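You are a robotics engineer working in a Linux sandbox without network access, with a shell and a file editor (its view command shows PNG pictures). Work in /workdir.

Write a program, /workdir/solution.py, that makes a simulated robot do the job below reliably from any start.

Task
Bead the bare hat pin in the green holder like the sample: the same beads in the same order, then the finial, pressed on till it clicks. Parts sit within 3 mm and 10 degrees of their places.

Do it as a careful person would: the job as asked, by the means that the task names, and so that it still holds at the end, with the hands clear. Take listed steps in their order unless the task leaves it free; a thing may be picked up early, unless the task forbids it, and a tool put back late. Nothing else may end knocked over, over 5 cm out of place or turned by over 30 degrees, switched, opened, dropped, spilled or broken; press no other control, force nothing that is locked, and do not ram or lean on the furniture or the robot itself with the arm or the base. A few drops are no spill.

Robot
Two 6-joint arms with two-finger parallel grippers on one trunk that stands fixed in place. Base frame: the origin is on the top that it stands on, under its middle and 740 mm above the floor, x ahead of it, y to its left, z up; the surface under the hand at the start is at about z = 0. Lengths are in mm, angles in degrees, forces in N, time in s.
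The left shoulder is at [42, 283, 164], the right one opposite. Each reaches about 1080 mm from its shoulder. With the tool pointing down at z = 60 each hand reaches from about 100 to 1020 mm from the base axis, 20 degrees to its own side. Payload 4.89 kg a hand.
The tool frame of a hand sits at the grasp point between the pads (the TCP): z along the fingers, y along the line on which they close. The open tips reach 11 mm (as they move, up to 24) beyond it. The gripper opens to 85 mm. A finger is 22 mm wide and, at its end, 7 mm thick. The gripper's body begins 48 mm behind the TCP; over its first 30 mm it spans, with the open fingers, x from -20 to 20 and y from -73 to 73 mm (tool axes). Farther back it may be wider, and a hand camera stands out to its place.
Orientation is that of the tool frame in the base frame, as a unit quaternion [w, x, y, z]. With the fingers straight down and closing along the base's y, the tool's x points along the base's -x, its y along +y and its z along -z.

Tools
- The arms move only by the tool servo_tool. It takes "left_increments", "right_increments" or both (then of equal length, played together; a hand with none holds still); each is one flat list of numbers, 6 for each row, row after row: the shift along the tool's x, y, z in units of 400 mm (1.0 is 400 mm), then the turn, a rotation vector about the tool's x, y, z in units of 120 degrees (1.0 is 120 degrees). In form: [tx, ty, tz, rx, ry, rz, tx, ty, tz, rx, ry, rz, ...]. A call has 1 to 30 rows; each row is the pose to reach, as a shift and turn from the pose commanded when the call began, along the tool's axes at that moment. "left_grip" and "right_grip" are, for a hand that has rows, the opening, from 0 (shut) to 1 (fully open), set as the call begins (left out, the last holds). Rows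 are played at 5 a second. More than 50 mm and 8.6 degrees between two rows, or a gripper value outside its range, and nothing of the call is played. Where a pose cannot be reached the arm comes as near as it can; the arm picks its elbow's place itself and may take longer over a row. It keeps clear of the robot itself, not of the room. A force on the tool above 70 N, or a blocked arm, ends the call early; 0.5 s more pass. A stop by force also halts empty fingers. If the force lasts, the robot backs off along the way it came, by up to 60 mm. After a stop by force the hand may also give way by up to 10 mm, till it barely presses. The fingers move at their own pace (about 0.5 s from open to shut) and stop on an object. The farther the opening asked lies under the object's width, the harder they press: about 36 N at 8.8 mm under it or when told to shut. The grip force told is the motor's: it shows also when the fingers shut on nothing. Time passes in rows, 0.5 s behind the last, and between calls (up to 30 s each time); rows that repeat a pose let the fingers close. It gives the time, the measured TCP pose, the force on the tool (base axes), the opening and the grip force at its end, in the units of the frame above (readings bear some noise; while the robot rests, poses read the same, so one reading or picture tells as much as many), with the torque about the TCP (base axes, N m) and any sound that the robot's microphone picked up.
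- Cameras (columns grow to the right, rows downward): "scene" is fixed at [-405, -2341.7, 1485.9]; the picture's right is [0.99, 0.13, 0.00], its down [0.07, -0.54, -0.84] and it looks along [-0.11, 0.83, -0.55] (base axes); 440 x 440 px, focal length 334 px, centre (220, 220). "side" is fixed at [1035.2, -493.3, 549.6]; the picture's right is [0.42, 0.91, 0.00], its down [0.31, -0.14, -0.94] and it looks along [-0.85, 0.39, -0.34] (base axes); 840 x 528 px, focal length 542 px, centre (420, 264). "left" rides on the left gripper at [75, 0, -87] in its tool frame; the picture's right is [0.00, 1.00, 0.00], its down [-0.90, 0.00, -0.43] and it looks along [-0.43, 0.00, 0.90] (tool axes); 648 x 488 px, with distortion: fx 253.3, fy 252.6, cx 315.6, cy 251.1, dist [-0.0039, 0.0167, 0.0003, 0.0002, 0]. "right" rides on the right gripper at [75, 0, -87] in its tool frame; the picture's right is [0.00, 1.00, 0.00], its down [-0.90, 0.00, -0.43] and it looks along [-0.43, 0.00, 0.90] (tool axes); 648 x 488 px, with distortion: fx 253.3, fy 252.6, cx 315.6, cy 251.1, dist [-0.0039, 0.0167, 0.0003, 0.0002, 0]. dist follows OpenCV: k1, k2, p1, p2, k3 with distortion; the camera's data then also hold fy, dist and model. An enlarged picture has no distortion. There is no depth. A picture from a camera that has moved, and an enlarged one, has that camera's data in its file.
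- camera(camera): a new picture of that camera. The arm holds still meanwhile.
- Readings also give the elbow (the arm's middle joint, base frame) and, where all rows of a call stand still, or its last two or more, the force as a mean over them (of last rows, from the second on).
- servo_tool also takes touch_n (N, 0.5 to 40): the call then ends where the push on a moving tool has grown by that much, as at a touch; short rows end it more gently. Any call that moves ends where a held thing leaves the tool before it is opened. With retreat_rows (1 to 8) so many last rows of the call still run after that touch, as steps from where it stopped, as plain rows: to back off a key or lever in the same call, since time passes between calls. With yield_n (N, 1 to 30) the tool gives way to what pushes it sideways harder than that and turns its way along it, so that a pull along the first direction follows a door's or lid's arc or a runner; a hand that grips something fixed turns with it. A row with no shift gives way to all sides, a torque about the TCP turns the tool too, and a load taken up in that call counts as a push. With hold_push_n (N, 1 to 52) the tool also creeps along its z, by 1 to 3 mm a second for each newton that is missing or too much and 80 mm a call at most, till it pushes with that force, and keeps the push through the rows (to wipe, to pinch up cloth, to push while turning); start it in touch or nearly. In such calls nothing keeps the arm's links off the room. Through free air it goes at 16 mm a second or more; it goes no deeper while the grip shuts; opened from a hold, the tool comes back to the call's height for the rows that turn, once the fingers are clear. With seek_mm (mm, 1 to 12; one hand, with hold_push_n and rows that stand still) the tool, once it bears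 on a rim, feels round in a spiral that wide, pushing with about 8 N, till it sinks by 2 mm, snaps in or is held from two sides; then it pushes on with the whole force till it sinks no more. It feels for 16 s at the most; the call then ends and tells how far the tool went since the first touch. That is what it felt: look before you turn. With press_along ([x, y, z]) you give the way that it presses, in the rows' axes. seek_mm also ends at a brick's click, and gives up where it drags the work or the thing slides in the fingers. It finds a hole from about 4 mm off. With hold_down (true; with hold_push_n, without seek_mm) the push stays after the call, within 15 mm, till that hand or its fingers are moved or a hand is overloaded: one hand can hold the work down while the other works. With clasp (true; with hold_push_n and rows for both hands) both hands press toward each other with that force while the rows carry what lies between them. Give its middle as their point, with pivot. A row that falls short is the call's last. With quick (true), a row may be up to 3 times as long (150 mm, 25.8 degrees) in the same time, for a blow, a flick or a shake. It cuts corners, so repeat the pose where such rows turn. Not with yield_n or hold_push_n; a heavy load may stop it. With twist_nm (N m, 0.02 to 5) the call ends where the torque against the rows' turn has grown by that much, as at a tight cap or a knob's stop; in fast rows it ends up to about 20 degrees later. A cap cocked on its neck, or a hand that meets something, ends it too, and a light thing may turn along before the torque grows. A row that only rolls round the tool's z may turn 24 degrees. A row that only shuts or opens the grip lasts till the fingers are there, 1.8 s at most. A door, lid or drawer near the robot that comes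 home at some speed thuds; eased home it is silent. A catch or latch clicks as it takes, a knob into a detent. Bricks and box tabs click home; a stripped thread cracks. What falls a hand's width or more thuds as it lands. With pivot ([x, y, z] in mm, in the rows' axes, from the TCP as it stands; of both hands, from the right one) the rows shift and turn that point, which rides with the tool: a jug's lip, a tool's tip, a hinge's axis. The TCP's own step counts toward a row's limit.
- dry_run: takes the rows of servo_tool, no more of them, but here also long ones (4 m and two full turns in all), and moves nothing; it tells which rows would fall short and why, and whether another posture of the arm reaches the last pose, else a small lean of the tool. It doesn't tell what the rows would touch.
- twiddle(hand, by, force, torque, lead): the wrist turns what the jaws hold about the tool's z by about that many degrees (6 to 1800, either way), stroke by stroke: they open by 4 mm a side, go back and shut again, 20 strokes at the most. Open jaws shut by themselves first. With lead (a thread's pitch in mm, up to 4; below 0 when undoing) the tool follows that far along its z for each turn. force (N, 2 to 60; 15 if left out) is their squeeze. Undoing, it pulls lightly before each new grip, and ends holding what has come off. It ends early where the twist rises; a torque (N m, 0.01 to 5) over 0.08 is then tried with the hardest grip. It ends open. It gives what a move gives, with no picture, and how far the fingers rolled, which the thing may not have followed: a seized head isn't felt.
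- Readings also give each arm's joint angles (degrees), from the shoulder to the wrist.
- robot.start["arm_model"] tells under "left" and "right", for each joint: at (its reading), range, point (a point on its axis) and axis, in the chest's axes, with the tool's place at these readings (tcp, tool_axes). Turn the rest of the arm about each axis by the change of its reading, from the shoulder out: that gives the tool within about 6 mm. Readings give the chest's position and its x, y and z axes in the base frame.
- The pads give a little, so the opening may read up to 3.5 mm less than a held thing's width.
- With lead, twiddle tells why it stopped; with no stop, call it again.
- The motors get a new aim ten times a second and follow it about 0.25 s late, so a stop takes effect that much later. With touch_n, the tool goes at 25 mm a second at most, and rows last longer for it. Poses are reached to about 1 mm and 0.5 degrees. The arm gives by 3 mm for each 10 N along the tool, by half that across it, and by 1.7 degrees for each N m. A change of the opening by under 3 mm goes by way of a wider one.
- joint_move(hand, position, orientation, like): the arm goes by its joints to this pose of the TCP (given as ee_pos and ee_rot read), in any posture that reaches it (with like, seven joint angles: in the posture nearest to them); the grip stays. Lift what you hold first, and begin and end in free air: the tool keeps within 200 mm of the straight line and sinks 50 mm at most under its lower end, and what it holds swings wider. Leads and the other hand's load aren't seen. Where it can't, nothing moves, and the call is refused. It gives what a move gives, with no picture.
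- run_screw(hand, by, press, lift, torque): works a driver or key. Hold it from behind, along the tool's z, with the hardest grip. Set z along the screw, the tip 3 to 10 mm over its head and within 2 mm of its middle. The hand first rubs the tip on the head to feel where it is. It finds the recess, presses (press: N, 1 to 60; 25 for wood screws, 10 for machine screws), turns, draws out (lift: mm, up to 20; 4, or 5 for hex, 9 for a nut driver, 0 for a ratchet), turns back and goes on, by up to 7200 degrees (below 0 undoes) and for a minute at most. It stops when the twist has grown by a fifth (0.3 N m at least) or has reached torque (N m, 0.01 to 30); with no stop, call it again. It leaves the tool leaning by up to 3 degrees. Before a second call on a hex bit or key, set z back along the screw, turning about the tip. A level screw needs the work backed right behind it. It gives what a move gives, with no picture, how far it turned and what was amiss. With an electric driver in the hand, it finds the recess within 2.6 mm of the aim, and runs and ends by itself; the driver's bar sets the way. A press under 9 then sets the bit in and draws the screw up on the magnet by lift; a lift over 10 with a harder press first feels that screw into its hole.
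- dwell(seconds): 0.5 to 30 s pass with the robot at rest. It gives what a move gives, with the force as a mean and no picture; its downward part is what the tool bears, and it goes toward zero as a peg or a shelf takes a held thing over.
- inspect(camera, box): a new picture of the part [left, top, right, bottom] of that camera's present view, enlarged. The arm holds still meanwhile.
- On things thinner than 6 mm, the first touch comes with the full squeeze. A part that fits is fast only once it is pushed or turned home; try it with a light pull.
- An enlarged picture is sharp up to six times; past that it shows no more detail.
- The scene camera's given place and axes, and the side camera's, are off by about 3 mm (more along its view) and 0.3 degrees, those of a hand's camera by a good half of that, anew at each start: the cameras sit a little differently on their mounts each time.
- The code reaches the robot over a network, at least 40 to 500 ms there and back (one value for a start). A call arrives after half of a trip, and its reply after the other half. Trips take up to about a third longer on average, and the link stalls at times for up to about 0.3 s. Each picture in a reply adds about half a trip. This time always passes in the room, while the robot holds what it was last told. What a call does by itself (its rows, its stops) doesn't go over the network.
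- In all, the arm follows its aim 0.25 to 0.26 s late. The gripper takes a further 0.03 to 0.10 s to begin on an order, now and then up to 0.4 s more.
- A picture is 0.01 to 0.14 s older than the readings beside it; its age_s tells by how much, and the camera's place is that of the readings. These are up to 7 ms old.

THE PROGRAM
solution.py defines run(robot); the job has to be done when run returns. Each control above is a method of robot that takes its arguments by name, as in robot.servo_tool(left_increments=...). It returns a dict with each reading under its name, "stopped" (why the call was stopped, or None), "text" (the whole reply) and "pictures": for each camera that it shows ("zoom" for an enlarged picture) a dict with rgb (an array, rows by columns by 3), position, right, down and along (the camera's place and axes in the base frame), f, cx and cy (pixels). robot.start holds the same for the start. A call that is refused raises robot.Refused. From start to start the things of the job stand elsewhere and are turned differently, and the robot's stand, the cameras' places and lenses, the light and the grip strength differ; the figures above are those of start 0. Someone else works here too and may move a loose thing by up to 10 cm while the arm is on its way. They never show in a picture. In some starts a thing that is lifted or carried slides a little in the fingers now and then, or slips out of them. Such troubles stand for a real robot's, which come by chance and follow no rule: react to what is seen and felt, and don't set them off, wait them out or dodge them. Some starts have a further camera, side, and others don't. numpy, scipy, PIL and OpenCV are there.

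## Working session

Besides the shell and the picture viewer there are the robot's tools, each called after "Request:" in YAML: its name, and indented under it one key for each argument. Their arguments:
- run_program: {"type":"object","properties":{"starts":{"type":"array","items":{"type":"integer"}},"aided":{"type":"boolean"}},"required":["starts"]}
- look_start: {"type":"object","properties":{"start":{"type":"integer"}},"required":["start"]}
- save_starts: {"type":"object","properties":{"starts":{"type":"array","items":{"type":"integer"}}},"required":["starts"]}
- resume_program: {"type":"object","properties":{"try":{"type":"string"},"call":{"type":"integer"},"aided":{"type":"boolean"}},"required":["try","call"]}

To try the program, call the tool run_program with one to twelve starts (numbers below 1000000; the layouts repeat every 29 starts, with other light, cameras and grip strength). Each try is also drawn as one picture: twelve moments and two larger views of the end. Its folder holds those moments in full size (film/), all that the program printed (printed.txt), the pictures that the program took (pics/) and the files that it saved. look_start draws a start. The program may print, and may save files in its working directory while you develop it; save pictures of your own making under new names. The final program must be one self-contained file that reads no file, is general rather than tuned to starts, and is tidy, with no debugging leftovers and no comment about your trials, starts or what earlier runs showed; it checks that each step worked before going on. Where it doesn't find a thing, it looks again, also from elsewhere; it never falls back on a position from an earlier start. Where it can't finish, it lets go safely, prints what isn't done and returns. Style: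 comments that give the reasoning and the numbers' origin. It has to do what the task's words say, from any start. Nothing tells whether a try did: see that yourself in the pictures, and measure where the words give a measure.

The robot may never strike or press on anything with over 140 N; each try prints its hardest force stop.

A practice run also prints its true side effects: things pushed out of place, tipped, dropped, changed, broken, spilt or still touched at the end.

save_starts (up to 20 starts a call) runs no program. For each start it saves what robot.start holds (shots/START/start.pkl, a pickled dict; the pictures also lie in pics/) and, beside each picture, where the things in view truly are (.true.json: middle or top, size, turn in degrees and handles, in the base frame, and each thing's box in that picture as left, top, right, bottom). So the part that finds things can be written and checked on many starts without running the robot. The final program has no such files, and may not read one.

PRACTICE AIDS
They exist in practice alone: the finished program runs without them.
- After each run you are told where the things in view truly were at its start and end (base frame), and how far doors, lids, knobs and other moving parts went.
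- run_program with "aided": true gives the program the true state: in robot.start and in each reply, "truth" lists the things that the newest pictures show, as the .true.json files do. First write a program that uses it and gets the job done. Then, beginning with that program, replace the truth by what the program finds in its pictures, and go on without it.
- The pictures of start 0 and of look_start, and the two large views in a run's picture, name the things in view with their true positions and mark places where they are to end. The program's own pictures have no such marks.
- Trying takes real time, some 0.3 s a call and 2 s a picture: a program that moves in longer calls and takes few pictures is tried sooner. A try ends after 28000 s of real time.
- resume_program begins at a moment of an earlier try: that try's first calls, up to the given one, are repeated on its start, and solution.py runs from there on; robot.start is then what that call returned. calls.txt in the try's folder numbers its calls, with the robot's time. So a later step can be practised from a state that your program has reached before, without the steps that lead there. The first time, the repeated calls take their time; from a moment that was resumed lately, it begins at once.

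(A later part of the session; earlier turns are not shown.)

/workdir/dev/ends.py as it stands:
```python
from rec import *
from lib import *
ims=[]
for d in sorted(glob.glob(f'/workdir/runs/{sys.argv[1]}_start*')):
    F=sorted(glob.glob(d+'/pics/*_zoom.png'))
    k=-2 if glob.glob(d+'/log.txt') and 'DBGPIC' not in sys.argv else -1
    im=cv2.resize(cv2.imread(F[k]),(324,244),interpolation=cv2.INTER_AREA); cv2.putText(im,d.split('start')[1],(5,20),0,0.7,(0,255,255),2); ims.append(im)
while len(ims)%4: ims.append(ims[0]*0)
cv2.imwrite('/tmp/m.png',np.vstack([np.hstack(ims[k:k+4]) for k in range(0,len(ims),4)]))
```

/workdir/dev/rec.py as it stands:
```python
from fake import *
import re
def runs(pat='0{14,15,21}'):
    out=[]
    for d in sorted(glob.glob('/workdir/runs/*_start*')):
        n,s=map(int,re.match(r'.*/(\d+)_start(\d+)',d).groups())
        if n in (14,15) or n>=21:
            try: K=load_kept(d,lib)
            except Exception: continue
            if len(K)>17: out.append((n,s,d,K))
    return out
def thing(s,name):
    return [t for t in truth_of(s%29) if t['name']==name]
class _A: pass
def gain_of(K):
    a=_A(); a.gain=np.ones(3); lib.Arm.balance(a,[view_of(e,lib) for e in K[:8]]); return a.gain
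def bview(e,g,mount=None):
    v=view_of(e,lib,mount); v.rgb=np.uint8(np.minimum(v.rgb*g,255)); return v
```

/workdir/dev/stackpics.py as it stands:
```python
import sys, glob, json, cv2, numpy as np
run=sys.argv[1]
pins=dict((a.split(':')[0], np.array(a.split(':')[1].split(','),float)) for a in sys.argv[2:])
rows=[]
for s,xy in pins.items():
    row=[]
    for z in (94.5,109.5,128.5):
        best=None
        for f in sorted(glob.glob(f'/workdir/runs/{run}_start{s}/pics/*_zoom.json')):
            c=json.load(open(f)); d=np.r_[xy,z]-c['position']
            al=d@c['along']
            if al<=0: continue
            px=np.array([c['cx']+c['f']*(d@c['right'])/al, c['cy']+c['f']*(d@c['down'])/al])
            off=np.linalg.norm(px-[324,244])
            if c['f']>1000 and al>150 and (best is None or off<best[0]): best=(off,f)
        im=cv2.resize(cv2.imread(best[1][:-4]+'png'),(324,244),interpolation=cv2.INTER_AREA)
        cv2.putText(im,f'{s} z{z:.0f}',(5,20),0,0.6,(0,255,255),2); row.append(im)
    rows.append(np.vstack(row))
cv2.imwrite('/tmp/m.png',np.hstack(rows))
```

View /tmp/m.png

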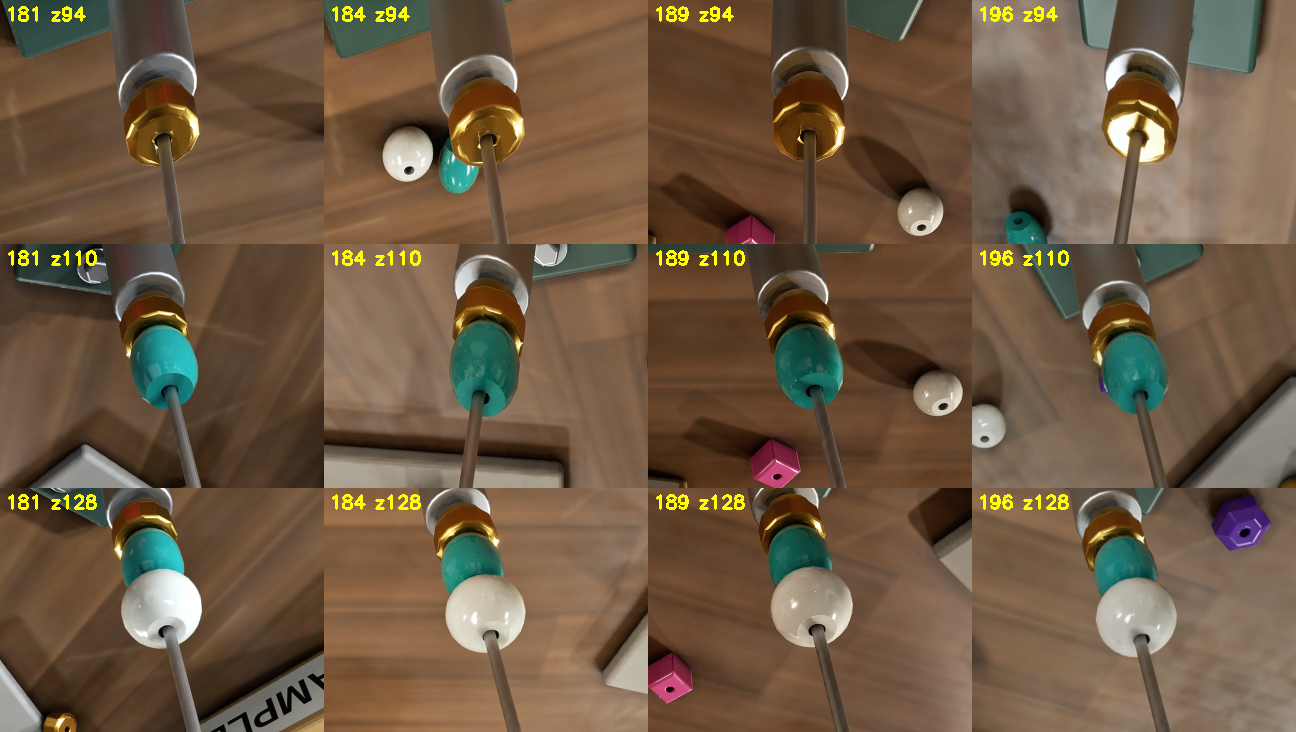

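Request:
run_program:
  starts: [203,204,207,208,212,214,216,217,219,222,223,226]

```text
start 203: the program ran to its end; ended at 490 s after 213 calls; force stops 0; side effects: none; picture: runs/026_start203/film.png
truly, at the start (base frame, mm): gold wheel bead middle [244.0, -116.0, 5.0], turned 151.0 degrees; teal barrel bead middle [252.0, -316.0, 20.0], turned -137.0 degrees; white round bead middle [249.0, 234.0, 9.0], turned -53.0 degrees; pink cube bead middle [227.0, -77.0, 8.0], turned 15.0 degrees; purple faceted bead middle [53.0, 132.0, 7.0], turned -167.0 degrees; gold wheel bead middle [293.0, -436.0, 15.0], turned 110.0 degrees; pin finial middle [202.0, -152.0, 13.0], turned 103.0 degrees; bare hat pin middle [300.0, -110.0, 100.0], turned -90.0 degrees; sample hat pin middle [416.0, -68.0, 115.0], turned -69.0 degrees
truly, at the end (base frame, mm): gold wheel bead middle [300.0, -110.0, 95.0], turned 165.0 degrees; teal barrel bead middle [300.0, -110.0, 110.0], turned -136.0 degrees; white round bead middle [300.0, -110.0, 129.0], turned -38.0 degrees; pink cube bead middle [299.0, -110.0, 146.0], turned -15.0 degrees; purple faceted bead middle [299.0, -110.0, 161.0], turned -165.0 degrees; gold wheel bead middle [300.0, -109.0, 173.0], turned 120.0 degrees; pin finial middle [300.0, -110.0, 192.0], turned 118.0 degrees

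start 204: the program ran to its end; ended at 469 s after 201 calls; force stops 0; side effects: none; picture: runs/026_start204/film.png
truly, at the start (base frame, mm): gold wheel bead middle [132.0, 16.0, 5.0], turned -179.0 degrees; teal barrel bead middle [272.0, -102.0, 18.0], turned -169.0 degrees; white round bead middle [167.0, -48.0, 9.0], turned 35.0 degrees; pink cube bead middle [152.0, -91.0, 8.0], turned 117.0 degrees; purple faceted bead middle [369.0, 191.0, 7.0], turned 53.0 degrees; gold wheel bead middle [365.0, -167.0, 5.0], turned -58.0 degrees; pin finial middle [95.0, -124.0, 13.0], turned 103.0 degrees; vacuum pot lid middle [920.0, 230.0, 198.0], turned to -0.0 degrees (shut 0.0, open 100.0); vacuum pot switch middle [855.0, 102.0, 98.0], turned to 0.0 degrees (shut 0.0, open 90.0); vacuum pot middle [920.0, 220.0, 130.0], turned 0.0 degrees
truly, at the end (base frame, mm): gold wheel bead middle [250.0, -60.0, 173.0], turned 121.0 degrees; teal barrel bead middle [250.0, -61.0, 110.0], turned -141.0 degrees; white round bead middle [250.0, -61.0, 129.0], turned -7.0 degrees; pink cube bead middle [250.0, -61.0, 146.0], turned 91.0 degrees; purple faceted bead middle [251.0, -60.0, 161.0], turned 61.0 degrees; gold wheel bead middle [251.0, -61.0, 95.0], turned -56.0 degrees; pin finial middle [250.0, -60.0, 192.0], turned 119.0 degrees
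truly, parts that move: vacuum pot lid turns from 0 (shut) to 100 (open) degrees: -0 at the start, -0 to -0 on the way, -0 at the end; vacuum pot switch turns from 0 (shut) to 90 (open) degrees: 0 at the start, 0 to 0 on the way, 0 at the end

start 207: the program ran to its end; ended at 555 s after 213 calls; force stops 0; side effects: none; picture: runs/026_start207/film.png
truly, at the start (base frame, mm): gold wheel bead middle [458.0, -58.0, 5.0], turned 119.0 degrees; teal barrel bead middle [345.0, -19.0, 18.0], turned 83.0 degrees; white round bead middle [440.0, 63.0, 9.0], turned 68.0 degrees; pink cube bead middle [253.0, -176.0, 8.0], turned -46.0 degrees; purple faceted bead middle [271.0, -66.0, 7.0], turned -175.0 degrees; gold wheel bead middle [418.0, -55.0, 5.0], turned 164.0 degrees; pin finial middle [279.0, 93.0, 23.0], turned 167.0 degrees; bare hat pin middle [350.0, -60.0, 100.0], turned -90.0 degrees; sample hat pin middle [468.0, -158.0, 115.0], turned -68.0 degrees; bead board middle [315.0, 130.0, 8.0], turned -85.0 degrees; blue cube bead middle [285.0, 127.0, 18.0], turned -85.0 degrees; red round bead middle [370.0, -288.0, 19.0], turned -90.0 degrees; orange barrel bead middle [310.0, -260.0, 20.0], turned -90.0 degrees; bead board middle [340.0, -260.0, 8.0], turned -90.0 degrees
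truly, at the end (base frame, mm): gold wheel bead middle [351.0, -59.0, 173.0], turned 150.0 degrees; teal barrel bead middle [350.0, -59.0, 110.0], turned 85.0 degrees; white round bead middle [350.0, -59.0, 129.0], turned 38.0 degrees; pink cube bead middle [350.0, -59.0, 146.0], turned -29.0 degrees; purple faceted bead middle [350.0, -59.0, 161.0], turned 166.0 degrees; gold wheel bead middle [350.0, -60.0, 95.0], turned 177.0 degrees; pin finial middle [350.0, -60.0, 192.0], turned 165.0 degrees

start 208: the program ran to its end; ended at 460 s after 201 calls; force stops 0; side effects: none; picture: runs/026_start208/film.png
truly, at the start (base frame, mm): gold wheel bead middle [245.0, -4.0, 15.0], turned -139.0 degrees; teal barrel bead middle [411.0, -71.0, 10.0], turned -167.0 degrees; white round bead middle [188.0, -133.0, 9.0], turned -112.0 degrees; pink cube bead middle [437.0, 29.0, 8.0], turned -3.0 degrees; purple faceted bead middle [423.0, 83.0, 7.0], turned -30.0 degrees; gold wheel bead middle [389.0, -122.0, 5.0], turned 73.0 degrees; pin finial middle [393.0, 32.0, 13.0], turned -130.0 degrees; sample hat pin middle [506.0, -90.0, 115.0], turned -113.0 degrees; bare hat pin middle [350.0, -60.0, 100.0], turned -90.0 degrees; red round bead middle [370.0, -288.0, 19.0], turned -90.0 degrees; orange barrel bead middle [310.0, -260.0, 20.0], turned -90.0 degrees; bead board middle [340.0, -260.0, 8.0], turned -90.0 degrees
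truly, at the end (base frame, mm): gold wheel bead middle [350.0, -59.0, 173.0], turned -173.0 degrees; teal barrel bead middle [351.0, -59.0, 110.0], turned -131.0 degrees; white round bead middle [350.0, -59.0, 129.0], turned -125.0 degrees; pink cube bead middle [350.0, -59.0, 146.0], turned 15.0 degrees; purple faceted bead middle [350.0, -59.0, 161.0], turned -30.0 degrees; gold wheel bead middle [350.0, -60.0, 95.0], turned 62.0 degrees; pin finial middle [350.0, -60.0, 192.0], turned -115.0 degrees

start 212: the program ran to its end; ended at 449 s after 208 calls; force stops 0; side effects: none; picture: runs/026_start212/film.png
truly, at the start (base frame, mm): gold wheel bead middle [243.0, -9.0, 5.0], turned -79.0 degrees; teal barrel bead middle [295.0, -104.0, 18.0], turned -67.0 degrees; white round bead middle [380.0, 90.0, 19.0], turned -179.0 degrees; pink cube bead middle [360.0, -100.0, 8.0], turned 8.0 degrees; purple faceted bead middle [254.0, 189.0, 7.0], turned -161.0 degrees; gold wheel bead middle [198.0, -389.0, 5.0], turned 5.0 degrees; pin finial middle [148.0, 45.0, 13.0], turned 20.0 degrees; bare hat pin middle [300.0, -60.0, 100.0], turned -90.0 degrees; sample hat pin middle [415.0, -223.0, 115.0], turned -68.0 degrees; red round bead middle [320.0, -288.0, 19.0], turned -90.0 degrees; orange barrel bead middle [260.0, -260.0, 20.0], turned -90.0 degrees; bead board middle [290.0, -260.0, 8.0], turned -90.0 degrees; blue cube bead middle [338.0, 171.0, 18.0], turned -98.0 degrees; bead board middle [368.0, 167.0, 8.0], turned -98.0 degrees
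truly, at the end (base frame, mm): gold wheel bead middle [299.0, -60.0, 95.0], turned -90.0 degrees; teal barrel bead middle [300.0, -61.0, 110.0], turned -81.0 degrees; white round bead middle [299.0, -60.0, 129.0], turned -165.0 degrees; pink cube bead middle [299.0, -61.0, 146.0], turned 0.0 degrees; purple faceted bead middle [299.0, -60.0, 161.0], turned 150.0 degrees; gold wheel bead middle [300.0, -61.0, 173.0], turned 0.0 degrees; pin finial middle [300.0, -60.0, 192.0], turned 21.0 degrees

start 214: the program ran to its end; ended at 452 s after 202 calls; force stops 0; side effects: none; picture: runs/026_start214/film.png
truly, at the start (base frame, mm): gold wheel bead middle [400.0, -53.0, 5.0], turned 93.0 degrees; teal barrel bead middle [362.0, -131.0, 10.0], turned 114.0 degrees; white round bead middle [226.0, -143.0, 9.0], turned 164.0 degrees; pink cube bead middle [433.0, -371.0, 18.0], turned -155.0 degrees; gold wheel bead middle [254.0, -36.0, 5.0], turned 68.0 degrees; pin finial middle [305.0, -30.0, 13.0], turned 21.0 degrees; sample hat pin middle [514.0, -114.0, 115.0], turned -69.0 degrees; red round bead middle [420.0, -314.0, 19.0], turned -96.0 degrees; orange barrel bead middle [363.0, -280.0, 20.0], turned -96.0 degrees; bead board middle [393.0, -283.0, 8.0], turned -96.0 degrees; bare hat pin middle [300.0, -110.0, 100.0], turned -90.0 degrees; letter a type middle [326.0, -593.0, 20.0], turned -90.0 degrees; vacuum pot switch middle [905.0, 52.0, 98.0], turned to 0.0 degrees (shut 0.0, open 90.0)
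truly, at the end (base frame, mm): gold wheel bead middle [300.0, -111.0, 95.0], turned 74.0 degrees; teal barrel bead middle [300.0, -111.0, 110.0], turned 95.0 degrees; pink cube bead middle [300.0, -111.0, 146.0], turned -90.0 degrees; purple faceted bead middle [299.0, -110.0, 161.0], turned 30.0 degrees; gold wheel bead middle [299.0, -110.0, 173.0], turned 29.0 degrees; pin finial middle [300.0, -110.0, 192.0], turned 46.0 degrees
truly, parts that move: vacuum pot switch turns from 0 (shut) to 90 (open) degrees: 0 at the start, 0 to 0 on the way, 0 at the end

start 216: the program ran to its end; ended at 473 s after 202 calls; force stops 0; side effects: none; picture: runs/026_start216/film.png
truly, at the start (base frame, mm): gold wheel bead middle [374.0, 217.0, 5.0], turned 91.0 degrees; teal barrel bead middle [383.0, 115.0, 10.0], turned -153.0 degrees; white round bead middle [157.0, 76.0, 9.0], turned 123.0 degrees; pink cube bead middle [244.0, -108.0, 8.0], turned 37.0 degrees; purple faceted bead middle [249.0, 184.0, 17.0], turned -30.0 degrees; gold wheel bead middle [331.0, -218.0, 5.0], turned 43.0 degrees; pin finial middle [310.0, 43.0, 13.0], turned -60.0 degrees; sample hat pin middle [441.0, -66.0, 115.0], turned -124.0 degrees; bare hat pin middle [250.0, -10.0, 100.0], turned -90.0 degrees
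truly, at the end (base frame, mm): gold wheel bead middle [249.0, -10.0, 95.0], turned 89.0 degrees; teal barrel bead middle [249.0, -10.0, 110.0], turned -136.0 degrees; white round bead middle [249.0, -10.0, 129.0], turned 134.0 degrees; pink cube bead middle [249.0, -11.0, 146.0], turned 28.0 degrees; purple faceted bead middle [249.0, -11.0, 161.0], turned -78.0 degrees; gold wheel bead middle [250.0, -10.0, 173.0], turned 93.0 degrees; pin finial middle [250.0, -10.0, 192.0], turned -60.0 degrees
truly, parts that move: vacuum pot switch turns from 0 (shut) to 90 (open) degrees: 0 at the start, 0 to 0 on the way, 0 at the end

start 217: the program ran to its end; ended at 414 s after 196 calls; force stops 0; side effects: none; picture: runs/026_start217/film.png
truly, at the start (base frame, mm): gold wheel bead middle [376.0, 204.0, 15.0], turned -12.0 degrees; teal barrel bead middle [451.0, -139.0, 10.0], turned 32.0 degrees; white round bead middle [224.0, 94.0, 9.0], turned 99.0 degrees; pink cube bead middle [360.0, -142.0, 8.0], turned 77.0 degrees; purple faceted bead middle [313.0, 250.0, 7.0], turned -24.0 degrees; gold wheel bead middle [286.0, -105.0, 5.0], turned 164.0 degrees; pin finial middle [155.0, 42.0, 13.0], turned -50.0 degrees; sample hat pin middle [575.0, -98.0, 115.0], turned -98.0 degrees; bare hat pin middle [350.0, -60.0, 100.0], turned -90.0 degrees; blue cube bead middle [348.0, 103.0, 18.0], turned -67.0 degrees; bead board middle [376.0, 115.0, 8.0], turned -67.0 degrees; red round bead middle [370.0, -288.0, 19.0], turned -90.0 degrees
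truly, at the end (base frame, mm): gold wheel bead middle [350.0, -60.0, 95.0], turned -45.0 degrees; teal barrel bead middle [350.0, -61.0, 110.0], turned 33.0 degrees; white round bead middle [350.0, -61.0, 129.0], turned 99.0 degrees; pink cube bead middle [350.0, -61.0, 146.0], turned 74.0 degrees; purple faceted bead middle [350.0, -61.0, 161.0], turned -91.0 degrees; gold wheel bead middle [350.0, -60.0, 173.0], turned -173.0 degrees; pin finial middle [350.0, -60.0, 192.0], turned -55.0 degrees

start 219: the program ran to its end; ended at 493 s after 191 calls; force stops 0; side effects: none; picture: runs/026_start219/film.png
truly, at the start (base frame, mm): gold wheel bead middle [467.0, 182.0, 5.0], turned 135.0 degrees; teal barrel bead middle [212.0, 48.0, 10.0], turned 169.0 degrees; white round bead middle [275.0, -95.0, 9.0], turned 127.0 degrees; pink cube bead middle [446.0, 42.0, 8.0], turned -1.0 degrees; purple faceted bead middle [458.0, -28.0, 7.0], turned -12.0 degrees; gold wheel bead middle [250.0, -107.0, 5.0], turned -109.0 degrees; pin finial middle [549.0, -7.0, 13.0], turned -64.0 degrees; sample hat pin middle [501.0, -153.0, 115.0], turned -96.0 degrees; bare hat pin middle [350.0, -60.0, 100.0], turned -90.0 degrees; red round bead middle [370.0, -288.0, 19.0], turned -90.0 degrees; bead board middle [340.0, -260.0, 8.0], turned -90.0 degrees; orange barrel bead middle [310.0, -260.0, 20.0], turned -90.0 degrees
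truly, at the end (base frame, mm): gold wheel bead middle [351.0, -60.0, 173.0], turned 135.0 degrees; teal barrel bead middle [350.0, -59.0, 110.0], turned 162.0 degrees; white round bead middle [350.0, -60.0, 129.0], turned 141.0 degrees; pink cube bead middle [350.0, -60.0, 146.0], turned 0.0 degrees; purple faceted bead middle [351.0, -59.0, 161.0], turned 0.0 degrees; gold wheel bead middle [351.0, -60.0, 95.0], turned -135.0 degrees; pin finial middle [350.0, -60.0, 192.0], turned -33.0 degrees
truly, parts that move: vacuum pot switch turns from 0 (shut) to 90 (open) degrees: 0 at the start, 0 to 0 on the way, 0 at the end

start 222: the program ran to its end; ended at 493 s after 193 calls; force stops 0; side effects: none; picture: runs/026_start222/film.png
truly, at the start (base frame, mm): gold wheel bead middle [508.0, 27.0, 5.0], turned -10.0 degrees; teal barrel bead middle [282.0, -29.0, 10.0], turned -140.0 degrees; purple faceted bead middle [504.0, -87.0, 7.0], turned 78.0 degrees; gold wheel bead middle [255.0, -119.0, 5.0], turned 165.0 degrees; pin finial middle [253.0, -33.0, 13.0], turned 61.0 degrees; bare hat pin middle [350.0, -60.0, 100.0], turned -90.0 degrees; bead board middle [340.0, 140.0, 8.0], turned -90.0 degrees; blue cube bead middle [310.0, 140.0, 18.0], turned -90.0 degrees; red round bead middle [370.0, -288.0, 19.0], turned -90.0 degrees; sample hat pin middle [580.0, -71.0, 115.0], turned -72.0 degrees
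truly, at the end (base frame, mm): gold wheel bead middle [351.0, -59.0, 173.0], turned 45.0 degrees; teal barrel bead middle [350.0, -60.0, 110.0], turned -178.0 degrees; white round bead middle [350.0, -60.0, 129.0], turned 68.0 degrees; pink cube bead middle [350.0, -60.0, 146.0], turned -180.0 degrees; purple faceted bead middle [351.0, -60.0, 161.0], turned 90.0 degrees; pin finial middle [350.0, -60.0, 192.0], turned 30.0 degrees
truly, parts that move: vacuum pot switch turns from 0 (shut) to 90 (open) degrees: 0 at the start, 0 to 0 on the way, 0 at the end

start 223: the program ran to its end; ended at 475 s after 198 calls; force stops 0; side effects: none; picture: runs/026_start223/film.png
truly, at the start (base frame, mm): gold wheel bead middle [251.0, -83.0, 5.0], turned 164.0 degrees; teal barrel bead middle [210.0, -276.0, 10.0], turned 135.0 degrees; white round bead middle [399.0, 115.0, 9.0], turned 125.0 degrees; pink cube bead middle [516.0, -144.0, 8.0], turned 18.0 degrees; gold wheel bead middle [419.0, -428.0, 5.0], turned 51.0 degrees; pin finial middle [312.0, -137.0, 13.0], turned -179.0 degrees; bare hat pin middle [350.0, -60.0, 100.0], turned -90.0 degrees; sample hat pin middle [502.0, -35.0, 115.0], turned -63.0 degrees; red round bead middle [370.0, -288.0, 19.0], turned -90.0 degrees; orange barrel bead middle [310.0, -260.0, 20.0], turned -90.0 degrees; bead board middle [340.0, -260.0, 8.0], turned -90.0 degrees; bead board middle [274.0, 126.0, 8.0], turned -70.0 degrees; blue cube bead middle [246.0, 116.0, 18.0], turned -70.0 degrees
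truly, at the end (base frame, mm): gold wheel bead middle [351.0, -60.0, 173.0], turned -180.0 degrees; teal barrel bead middle [350.0, -59.0, 110.0], turned 121.0 degrees; white round bead middle [350.0, -59.0, 129.0], turned 140.0 degrees; pink cube bead middle [350.0, -60.0, 146.0], turned 15.0 degrees; purple faceted bead middle [350.0, -59.0, 161.0], turned -135.0 degrees; gold wheel bead middle [350.0, -60.0, 95.0], turned 90.0 degrees; pin finial middle [350.0, -60.0, 192.0], turned -165.0 degrees

start 226: the program ran to its end; ended at 418 s after 200 calls; force stops 0; side effects: none; picture: runs/026_start226/film.png
truly, at the start (base frame, mm): gold wheel bead middle [385.0, 92.0, 5.0], turned -71.0 degrees; teal barrel bead middle [377.0, -190.0, 10.0], turned -39.0 degrees; white round bead middle [210.0, -190.0, 9.0], turned -6.0 degrees; pink cube bead middle [338.0, -36.0, 8.0], turned 165.0 degrees; purple faceted bead middle [567.0, 105.0, 7.0], turned 28.0 degrees; gold wheel bead middle [208.0, -74.0, 5.0], turned -39.0 degrees; pin finial middle [308.0, 87.0, 23.0], turned -132.0 degrees; bare hat pin middle [350.0, -110.0, 100.0], turned -90.0 degrees; sample hat pin middle [455.0, -83.0, 115.0], turned -125.0 degrees; red round bead middle [370.0, -338.0, 19.0], turned -90.0 degrees
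truly, at the end (base frame, mm): gold wheel bead middle [351.0, -109.0, 173.0], turned -76.0 degrees; teal barrel bead middle [350.0, -110.0, 110.0], turned -8.0 degrees; white round bead middle [350.0, -110.0, 129.0], turned 32.0 degrees; pink cube bead middle [351.0, -110.0, 146.0], turned 179.0 degrees; purple faceted bead middle [351.0, -110.0, 161.0], turned 60.0 degrees; gold wheel bead middle [350.0, -110.0, 95.0], turned -12.0 degrees; pin finial middle [350.0, -110.0, 192.0], turned -135.0 degrees
truly, parts that move: vacuum pot switch turns from 0 (shut) to 90 (open) degrees: 0 at the start, 0 to 0 on the way, 0 at the end; vacuum pot lid turns from 0 (shut) to 100 (open) degrees: -0 at the start, -0 to -0 on the way, -0 at the end
```

```bash
cd /workdir; for d in runs/026_*; do echo "$d: $(cat $d/printed.txt | head -3)"; done; cd dev; python3 stackpics.py 026 214:300,-110 222:350,-60; cp /tmp/m.png /tmp/a.png; python3 ends.py 026 DBGPIC; python3 -c "
import cv2,numpy as np
a=cv2.imread('/tmp/a.png');b=cv2.imread('/tmp/m.png')
cv2.imwrite('/tmp/m.png',cv2.resize(np.hstack([a,b]),None,fx=0.72,fy=0.72,interpolation=cv2.INTER_AREA))"
```

```text
runs/026_start203: 
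runs/026_start204: 
runs/026_start207: 
runs/026_start208: 
runs/026_start212: 
runs/026_start214: 
runs/026_start216: 
runs/026_start217: 
runs/026_start219: 
runs/026_start222: 
runs/026_start223: 
runs/026_start226: 
```

View /tmp/m.png

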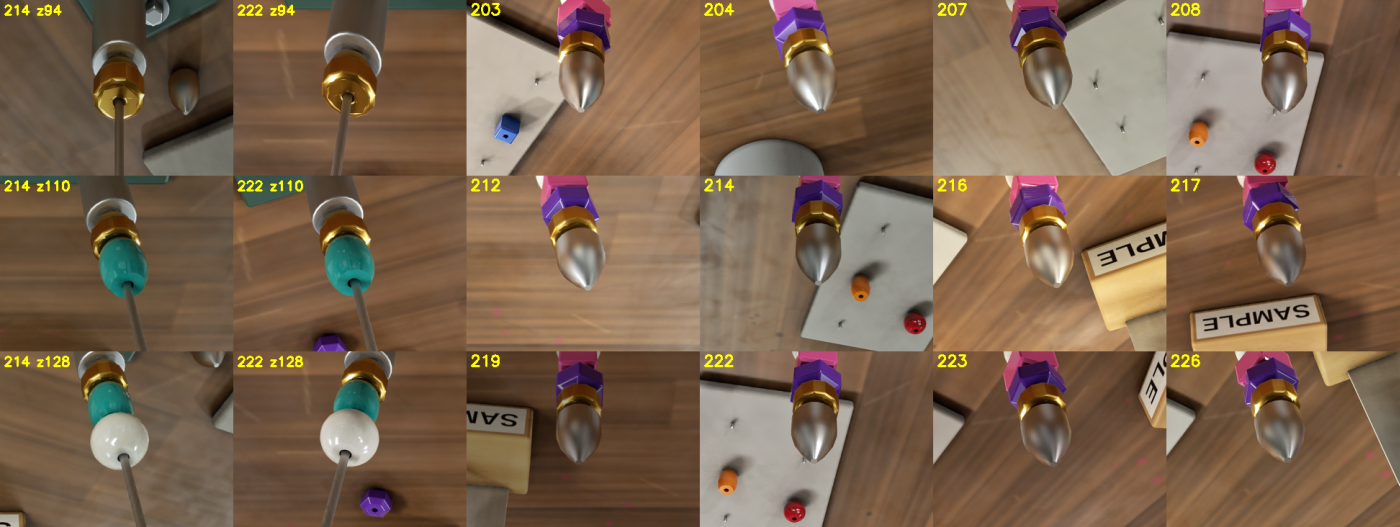

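Request:
run_program:
  starts: [227,228,229,230,231,5003,20417,77120,130959,408266,651734,999001]

```text
start 227: the program ran to its end; ended at 475 s after 204 calls; force stops 0; side effects: none; picture: runs/027_start227/film.png
truly, at the start (base frame, mm): gold wheel bead middle [425.0, -97.0, 5.0], turned -106.0 degrees; teal barrel bead middle [401.0, 13.0, 10.0], turned 139.0 degrees; white round bead middle [275.0, -29.0, 10.0], turned 88.0 degrees; pink cube bead middle [218.0, -4.0, 8.0], turned 43.0 degrees; purple faceted bead middle [411.0, -140.0, 7.0], turned -11.0 degrees; gold wheel bead middle [270.0, -166.0, 15.0], turned -148.0 degrees; pin finial middle [268.0, 0.0, 13.0], turned -161.0 degrees; sample hat pin middle [518.0, -42.0, 115.0], turned -50.0 degrees; bare hat pin middle [350.0, -60.0, 100.0], turned -90.0 degrees; bead board middle [340.0, 140.0, 8.0], turned -90.0 degrees; blue cube bead middle [310.0, 140.0, 18.0], turned -90.0 degrees
truly, at the end (base frame, mm): gold wheel bead middle [350.0, -60.0, 95.0], turned -121.0 degrees; teal barrel bead middle [349.0, -60.0, 110.0], turned 155.0 degrees; white round bead middle [349.0, -60.0, 129.0], turned -146.0 degrees; pink cube bead middle [350.0, -60.0, 146.0], turned 0.0 degrees; purple faceted bead middle [349.0, -60.0, 161.0], turned -15.0 degrees; gold wheel bead middle [350.0, -60.0, 173.0], turned -157.0 degrees; pin finial middle [350.0, -60.0, 192.0], turned -161.0 degrees

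start 228: the program ran to its end; ended at 557 s after 223 calls; force stops 0; side effects: none; picture: runs/027_start228/film.png
truly, at the start (base frame, mm): gold wheel bead middle [459.0, 10.0, 5.0], turned 71.0 degrees; teal barrel bead middle [469.0, -213.0, 10.0], turned -15.0 degrees; white round bead middle [449.0, -80.0, 9.0], turned 141.0 degrees; pink cube bead middle [248.0, -138.0, 8.0], turned -102.0 degrees; purple faceted bead middle [195.0, 196.0, 7.0], turned -4.0 degrees; sample hat pin middle [542.0, -119.0, 115.0], turned -111.0 degrees; bare hat pin middle [350.0, -60.0, 100.0], turned -90.0 degrees; red round bead middle [370.0, -288.0, 19.0], turned -90.0 degrees; vacuum pot lid middle [1020.0, 230.0, 198.0], turned to -0.0 degrees (shut 0.0, open 100.0); orange barrel bead middle [310.0, -260.0, 20.0], turned -90.0 degrees; bead board middle [340.0, -260.0, 8.0], turned -90.0 degrees
truly, at the end (base frame, mm): gold wheel bead middle [351.0, -61.0, 95.0], turned 75.0 degrees; white round bead middle [350.0, -61.0, 129.0], turned 172.0 degrees; pink cube bead middle [351.0, -61.0, 146.0], turned -90.0 degrees; purple faceted bead middle [351.0, -60.0, 161.0], turned -30.0 degrees; gold wheel bead middle [351.0, -61.0, 173.0], turned -179.0 degrees; pin finial middle [350.0, -60.0, 192.0], turned -135.0 degrees
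truly, parts that move: vacuum pot lid turns from 0 (shut) to 100 (open) degrees: -0 at the start, -0 to -0 on the way, -0 at the end

start 229: the program ran to its end; ended at 550 s after 197 calls; force stops 0; side effects: none; picture: runs/027_start229/film.png
truly, at the start (base frame, mm): gold wheel bead middle [357.0, -70.0, 5.0], turned -97.0 degrees; teal barrel bead middle [219.0, -102.0, 10.0], turned 146.0 degrees; white round bead middle [476.0, -114.0, 9.0], turned -134.0 degrees; pink cube bead middle [286.0, -439.0, 8.0], turned 88.0 degrees; purple faceted bead middle [357.0, -188.0, 7.0], turned -57.0 degrees; gold wheel bead middle [272.0, -31.0, 5.0], turned 142.0 degrees; pin finial middle [69.0, -55.0, 13.0], turned -37.0 degrees; bare hat pin middle [300.0, -110.0, 100.0], turned -90.0 degrees; sample hat pin middle [453.0, -206.0, 115.0], turned -126.0 degrees; blue cube bead middle [260.0, 90.0, 18.0], turned -90.0 degrees; red round bead middle [320.0, -338.0, 19.0], turned -90.0 degrees; letter a type middle [326.0, -593.0, 20.0], turned -90.0 degrees; bead board middle [290.0, 90.0, 8.0], turned -90.0 degrees; letter d type middle [326.0, -645.0, 20.0], turned -90.0 degrees; letter h type middle [254.0, -593.0, 20.0], turned -90.0 degrees; orange barrel bead middle [260.0, -310.0, 20.0], turned -90.0 degrees
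truly, at the end (base frame, mm): gold wheel bead middle [300.0, -110.0, 95.0], turned -119.0 degrees; teal barrel bead middle [301.0, -111.0, 110.0], turned 127.0 degrees; white round bead middle [300.0, -111.0, 129.0], turned -102.0 degrees; pink cube bead middle [300.0, -110.0, 146.0], turned 135.0 degrees; purple faceted bead middle [301.0, -111.0, 161.0], turned -16.0 degrees; gold wheel bead middle [300.0, -111.0, 173.0], turned 136.0 degrees; pin finial middle [300.0, -110.0, 192.0], turned -79.0 degrees
truly, parts that move: vacuum pot switch turns from 0 (shut) to 90 (open) degrees: 0 at the start, 0 to 0 on the way, 0 at the end

start 230: the program ran to its end; ended at 592 s after 277 calls; force stops 0; side effects: none; picture: runs/027_start230/film.png
truly, at the start (base frame, mm): gold wheel bead middle [374.0, 0.0, 5.0], turned 71.0 degrees; teal barrel bead middle [142.0, -127.0, 10.0], turned -141.0 degrees; white round bead middle [224.0, -111.0, 9.0], turned -157.0 degrees; pink cube bead middle [178.0, -78.0, 8.0], turned 115.0 degrees; purple faceted bead middle [263.0, 204.0, 17.0], turned 121.0 degrees; gold wheel bead middle [313.0, -282.0, 15.0], turned 143.0 degrees; pin finial middle [274.0, -5.0, 13.0], turned 32.0 degrees; sample hat pin middle [402.0, -121.0, 115.0], turned -69.0 degrees; bare hat pin middle [300.0, -110.0, 100.0], turned -90.0 degrees; red round bead middle [337.0, -365.0, 19.0], turned -107.0 degrees; bead board middle [321.0, 133.0, 8.0], turned -78.0 degrees
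truly, at the end (base frame, mm): gold wheel bead middle [300.0, -110.0, 95.0], turned 90.0 degrees; teal barrel bead middle [300.0, -109.0, 110.0], turned -154.0 degrees; white round bead middle [299.0, -110.0, 129.0], turned 173.0 degrees; pink cube bead middle [299.0, -110.0, 146.0], turned 91.0 degrees; purple faceted bead middle [299.0, -110.0, 161.0], turned 90.0 degrees; gold wheel bead middle [299.0, -110.0, 173.0], turned 150.0 degrees; pin finial middle [300.0, -110.0, 192.0], turned -117.0 degrees

start 231: the program ran to its end; ended at 575 s after 232 calls; force stops 0; side effects: none; picture: runs/027_start231/film.png
truly, at the start (base frame, mm): gold wheel bead middle [152.0, 17.0, 5.0], turned -175.0 degrees; teal barrel bead middle [256.0, -109.0, 10.0], turned 134.0 degrees; white round bead middle [425.0, -102.0, 9.0], turned -97.0 degrees; pink cube bead middle [325.0, -6.0, 12.0], turned 146.0 degrees; purple faceted bead middle [274.0, -66.0, 7.0], turned -84.0 degrees; gold wheel bead middle [477.0, -200.0, 5.0], turned 69.0 degrees; pin finial middle [194.0, 17.0, 13.0], turned -130.0 degrees; sample hat pin middle [515.0, -82.0, 115.0], turned -82.0 degrees; bare hat pin middle [350.0, -60.0, 100.0], turned -90.0 degrees; red round bead middle [370.0, -288.0, 19.0], turned -90.0 degrees; orange barrel bead middle [310.0, -260.0, 20.0], turned -90.0 degrees; bead board middle [340.0, -260.0, 8.0], turned -90.0 degrees; blue cube bead middle [310.0, 140.0, 18.0], turned -90.0 degrees; bead board middle [340.0, 140.0, 8.0], turned -90.0 degrees
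truly, at the end (base frame, mm): gold wheel bead middle [350.0, -59.0, 95.0], turned -178.0 degrees; teal barrel bead middle [350.0, -60.0, 110.0], turned 103.0 degrees; white round bead middle [351.0, -60.0, 129.0], turned -110.0 degrees; pink cube bead middle [350.0, -59.0, 146.0], turned 91.0 degrees; purple faceted bead middle [350.0, -59.0, 161.0], turned -104.0 degrees; gold wheel bead middle [350.0, -60.0, 173.0], turned 136.0 degrees; pin finial middle [350.0, -60.0, 192.0], turned -175.0 degrees

start 5003: the program ran to its end; ended at 527 s after 198 calls; force stops 0; side effects: none; picture: runs/027_start5003/film.png
truly, at the start (base frame, mm): gold wheel bead middle [135.0, -5.0, 5.0], turned -64.0 degrees; white round bead middle [297.0, 76.0, 9.0], turned 101.0 degrees; pink cube bead middle [343.0, 11.0, 8.0], turned 58.0 degrees; gold wheel bead middle [293.0, -13.0, 5.0], turned 123.0 degrees; pin finial middle [140.0, 148.0, 23.0], turned -119.0 degrees; bare hat pin middle [200.0, -10.0, 100.0], turned -90.0 degrees; sample hat pin middle [380.0, -89.0, 115.0], turned -100.0 degrees
truly, at the end (base frame, mm): gold wheel bead middle [200.0, -10.0, 173.0], turned -45.0 degrees; pink cube bead middle [200.0, -11.0, 146.0], turned 90.0 degrees; purple faceted bead middle [200.0, -10.0, 161.0], turned 135.0 degrees; pin finial middle [200.0, -10.0, 192.0], turned -149.0 degrees
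truly, parts that move: vacuum pot switch turns from 0 (shut) to 90 (open) degrees: 0 at the start, 0 to 0 on the way, 0 at the end; vacuum pot lid turns from 0 (shut) to 100 (open) degrees: -0 at the start, -0 to -0 on the way, -0 at the end

start 20417: the program ran to its end; ended at 484 s after 197 calls; force stops 0; side effects: none; picture: runs/027_start20417/film.png
truly, at the start (base frame, mm): teal barrel bead middle [272.0, -102.0, 18.0], turned -169.0 degrees; white round bead middle [167.0, -48.0, 9.0], turned 35.0 degrees; pink cube bead middle [152.0, -91.0, 8.0], turned 117.0 degrees; purple faceted bead middle [369.0, 191.0, 7.0], turned 53.0 degrees; gold wheel bead middle [365.0, -167.0, 5.0], turned -58.0 degrees; pin finial middle [95.0, -124.0, 13.0], turned 103.0 degrees; vacuum pot lid middle [920.0, 230.0, 198.0], turned to -0.0 degrees (shut 0.0, open 100.0); sample hat pin middle [369.0, -35.0, 115.0], turned -107.0 degrees; bare hat pin middle [250.0, -60.0, 100.0], turned -90.0 degrees; vacuum pot switch middle [855.0, 102.0, 98.0], turned to 0.0 degrees (shut 0.0, open 90.0)
truly, at the end (base frame, mm): teal barrel bead middle [250.0, -60.0, 110.0], turned -140.0 degrees; white round bead middle [250.0, -59.0, 129.0], turned 5.0 degrees; pink cube bead middle [250.0, -59.0, 146.0], turned 120.0 degrees; purple faceted bead middle [250.0, -59.0, 161.0], turned 60.0 degrees; gold wheel bead middle [250.0, -59.0, 173.0], turned -15.0 degrees; pin finial middle [250.0, -60.0, 192.0], turned 72.0 degrees
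truly, parts that move: vacuum pot lid turns from 0 (shut) to 100 (open) degrees: -0 at the start, -0 to -0 on the way, -0 at the end; vacuum pot switch turns from 0 (shut) to 90 (open) degrees: 0 at the start, 0 to 0 on the way, 0 at the end

start 77120: the program ran to its end; ended at 573 s after 219 calls; force stops 0; side effects: none; picture: runs/027_start77120/film.png
truly, at the start (base frame, mm): teal barrel bead middle [295.0, -104.0, 18.0], turned -67.0 degrees; white round bead middle [380.0, 90.0, 19.0], turned -179.0 degrees; pink cube bead middle [360.0, -100.0, 8.0], turned 8.0 degrees; sample hat pin middle [415.0, -223.0, 115.0], turned -68.0 degrees; bare hat pin middle [300.0, -60.0, 100.0], turned -90.0 degrees
truly, at the end (base frame, mm): teal barrel bead middle [299.0, -60.0, 110.0], turned -78.0 degrees; white round bead middle [299.0, -60.0, 129.0], turned 167.0 degrees; pink cube bead middle [299.0, -60.0, 146.0], turned 45.0 degrees; purple faceted bead middle [299.0, -60.0, 161.0], turned 151.0 degrees; gold wheel bead middle [300.0, -60.0, 173.0], turned 61.0 degrees; pin finial middle [300.0, -60.0, 192.0], turned 7.0 degrees

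start 130959: the program ran to its end; ended at 545 s after 210 calls; force stops 0; side effects: none; picture: runs/027_start130959/film.png
truly, at the start (base frame, mm): gold wheel bead middle [425.0, -97.0, 5.0], turned -106.0 degrees; teal barrel bead middle [401.0, 13.0, 10.0], turned 139.0 degrees; white round bead middle [275.0, -29.0, 10.0], turned 88.0 degrees; pink cube bead middle [218.0, -4.0, 8.0], turned 43.0 degrees; purple faceted bead middle [411.0, -140.0, 7.0], turned -11.0 degrees; gold wheel bead middle [270.0, -166.0, 15.0], turned -148.0 degrees; pin finial middle [268.0, 0.0, 13.0], turned -161.0 degrees; bare hat pin middle [350.0, -60.0, 100.0], turned -90.0 degrees; sample hat pin middle [518.0, -42.0, 115.0], turned -50.0 degrees; blue cube bead middle [310.0, 140.0, 18.0], turned -90.0 degrees; bead board middle [340.0, 140.0, 8.0], turned -90.0 degrees
truly, at the end (base frame, mm): gold wheel bead middle [349.0, -60.0, 95.0], turned -83.0 degrees; teal barrel bead middle [350.0, -61.0, 110.0], turned 125.0 degrees; white round bead middle [349.0, -60.0, 129.0], turned -155.0 degrees; pink cube bead middle [349.0, -60.0, 146.0], turned 44.0 degrees; purple faceted bead middle [349.0, -60.0, 161.0], turned -16.0 degrees; gold wheel bead middle [349.0, -61.0, 173.0], turned -165.0 degrees; pin finial middle [350.0, -60.0, 192.0], turned 167.0 degrees

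start 408266: the program ran to its end; ended at 496 s after 216 calls; force stops 0; side effects: none; picture: runs/027_start408266/film.png
truly, at the start (base frame, mm): gold wheel bead middle [458.0, -58.0, 5.0], turned 119.0 degrees; teal barrel bead middle [345.0, -19.0, 18.0], turned 83.0 degrees; white round bead middle [440.0, 63.0, 9.0], turned 68.0 degrees; pink cube bead middle [253.0, -176.0, 8.0], turned -46.0 degrees; purple faceted bead middle [271.0, -66.0, 7.0], turned -175.0 degrees; gold wheel bead middle [418.0, -55.0, 5.0], turned 164.0 degrees; pin finial middle [279.0, 93.0, 23.0], turned 167.0 degrees; sample hat pin middle [468.0, -158.0, 115.0], turned -68.0 degrees; bare hat pin middle [350.0, -60.0, 100.0], turned -90.0 degrees; red round bead middle [370.0, -288.0, 19.0], turned -90.0 degrees; vacuum pot lid middle [1020.0, 230.0, 198.0], turned to -0.0 degrees (shut 0.0, open 100.0); bead board middle [315.0, 130.0, 8.0], turned -85.0 degrees; vacuum pot switch middle [955.0, 102.0, 98.0], turned to 0.0 degrees (shut 0.0, open 90.0)
truly, at the end (base frame, mm): gold wheel bead middle [350.0, -60.0, 95.0], turned 101.0 degrees; white round bead middle [351.0, -60.0, 129.0], turned 38.0 degrees; pink cube bead middle [351.0, -60.0, 146.0], turned -45.0 degrees; purple faceted bead middle [351.0, -60.0, 161.0], turned -165.0 degrees; gold wheel bead middle [351.0, -60.0, 173.0], turned 180.0 degrees; pin finial middle [350.0, -60.0, 192.0], turned 151.0 degrees
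truly, parts that move: vacuum pot lid turns from 0 (shut) to 100 (open) degrees: -0 at the start, -0 to -0 on the way, -0 at the end; vacuum pot switch turns from 0 (shut) to 90 (open) degrees: 0 at the start, 0 to 0 on the way, 0 at the end

start 651734: the program ran to its end; ended at 504 s after 194 calls; force stops 0; side effects: none; picture: runs/027_start651734/film.png
truly, at the start (base frame, mm): gold wheel bead middle [431.0, -42.0, 5.0], turned 109.0 degrees; teal barrel bead middle [226.0, -106.0, 10.0], turned -14.0 degrees; white round bead middle [454.0, -92.0, 9.0], turned -177.0 degrees; pink cube bead middle [273.0, -69.0, 8.0], turned -87.0 degrees; purple faceted bead middle [455.0, 56.0, 7.0], turned 94.0 degrees; gold wheel bead middle [450.0, -346.0, 9.0], turned -112.0 degrees; pin finial middle [221.0, 171.0, 13.0], turned -115.0 degrees; sample hat pin middle [547.0, -65.0, 115.0], turned -79.0 degrees; bare hat pin middle [350.0, -60.0, 100.0], turned -90.0 degrees; red round bead middle [403.0, -316.0, 19.0], turned -76.0 degrees; bead board middle [340.0, 140.0, 8.0], turned -90.0 degrees; blue cube bead middle [310.0, 140.0, 18.0], turned -90.0 degrees; bead board middle [367.0, -296.0, 8.0], turned -76.0 degrees; orange barrel bead middle [338.0, -304.0, 20.0], turned -76.0 degrees
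truly, at the end (base frame, mm): gold wheel bead middle [351.0, -61.0, 95.0], turned 136.0 degrees; teal barrel bead middle [350.0, -61.0, 110.0], turned -51.0 degrees; white round bead middle [350.0, -60.0, 129.0], turned 167.0 degrees; pink cube bead middle [350.0, -61.0, 146.0], turned -105.0 degrees; purple faceted bead middle [350.0, -60.0, 161.0], turned 76.0 degrees; gold wheel bead middle [351.0, -60.0, 173.0], turned -48.0 degrees; pin finial middle [350.0, -60.0, 192.0], turned -114.0 degrees

start 999001: the program ran to its end; ended at 524 s after 221 calls; force stops 0; side effects: none; picture: runs/027_start999001/film.png
truly, at the start (base frame, mm): gold wheel bead middle [243.0, -9.0, 5.0], turned -79.0 degrees; teal barrel bead middle [295.0, -104.0, 18.0], turned -67.0 degrees; white round bead middle [380.0, 90.0, 19.0], turned -179.0 degrees; pink cube bead middle [360.0, -100.0, 8.0], turned 8.0 degrees; purple faceted bead middle [254.0, 189.0, 7.0], turned -161.0 degrees; gold wheel bead middle [198.0, -389.0, 5.0], turned 5.0 degrees; pin finial middle [148.0, 45.0, 13.0], turned 20.0 degrees; bare hat pin middle [300.0, -60.0, 100.0], turned -90.0 degrees; sample hat pin middle [415.0, -223.0, 115.0], turned -68.0 degrees; blue cube bead middle [338.0, 171.0, 18.0], turned -98.0 degrees; bead board middle [368.0, 167.0, 8.0], turned -98.0 degrees
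truly, at the end (base frame, mm): gold wheel bead middle [301.0, -59.0, 95.0], turned -92.0 degrees; teal barrel bead middle [300.0, -59.0, 110.0], turned -77.0 degrees; white round bead middle [300.0, -59.0, 129.0], turned 150.0 degrees; pink cube bead middle [300.0, -60.0, 146.0], turned 30.0 degrees; purple faceted bead middle [301.0, -59.0, 161.0], turned 180.0 degrees; gold wheel bead middle [300.0, -59.0, 173.0], turned 60.0 degrees; pin finial middle [300.0, -60.0, 192.0], turned 23.0 degrees
```

```bash
cd /workdir; for d in runs/027_*; do echo "$d: $(cat $d/printed.txt | head -3)"; done; for d in runs/02[567]_*; do cmp -s $d/solution.py solution.py || echo "differs $d"; done; cd dev; python3 stackpics.py 027 228:350,-60 5003:200,-10 20417:250,-60 77120:300,-60 408266:350,-60; cp /tmp/m.png /tmp/a.png; python3 ends.py 027 DBGPIC; python3 -c "
import cv2,numpy as np
a=cv2.imread('/tmp/a.png');b=cv2.imread('/tmp/m.png')
b=np.hstack([b,np.zeros((732,324,3),np.uint8)])
cv2.imwrite('/tmp/m.png',cv2.resize(np.vstack([a,b]),None,fx=0.72,fy=0.72,interpolation=cv2.INTER_AREA))"; for d in /workdir/runs/02[567]_*; do echo "$(basename $d) $(ls $d/pics/*_zoom.png | wc -l) pics, $(grep -c dry_run $d/calls.txt) dry_runs"; done
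```

```text
runs/027_start130959: 
runs/027_start20417: 
runs/027_start227: 
runs/027_start228: 
runs/027_start229: 
runs/027_start230: 
runs/027_start231: 
runs/027_start408266: 
runs/027_start5003: 
runs/027_start651734: 
runs/027_start77120: 
runs/027_start999001: 
025_start176 57 pics, 7 dry_runs
025_start177 63 pics, 10 dry_runs
025_start180 56 pics, 7 dry_runs
025_start181 55 pics, 7 dry_runs
025_start182 54 pics, 7 dry_runs
025_start184 69 pics, 8 dry_runs
025_start186 59 pics, 7 dry_runs
025_start189 56 pics, 7 dry_runs
025_start191 67 pics, 8 dry_runs
025_start192 55 pics, 7 dry_runs
025_start195 57 pics, 7 dry_runs
025_start196 55 pics, 7 dry_runs
026_start203 54 pics, 7 dry_runs
026_start204 56 pics, 7 dry_runs
026_start207 56 pics, 7 dry_runs
026_start208 55 pics, 7 dry_runs
026_start212 54 pics, 7 dry_runs
026_start214 55 pics, 7 dry_runs
026_start216 56 pics, 7 dry_runs
026_start217 54 pics, 7 dry_runs
026_start219 56 pics, 7 dry_runs
026_start222 56 pics, 7 dry_runs
026_start223 55 pics, 8 dry_runs
026_start226 55 pics, 7 dry_runs
027_start130959 57 pics, 7 dry_runs
027_start20417 54 pics, 7 dry_runs
027_start227 56 pics, 7 dry_runs
027_start228 67 pics, 8 dry_runs
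027_start229 55 pics, 7 dry_runs
027_start230 80 pics, 9 dry_runs
027_start231 68 pics, 8 dry_runs
027_start408266 58 pics, 7 dry_runs
027_start5003 54 pics, 7 dry_runs
027_start651734 56 pics, 7 dry_runs
027_start77120 57 pics, 7 dry_runs
027_start999001 60 pics, 7 dry_runs
```

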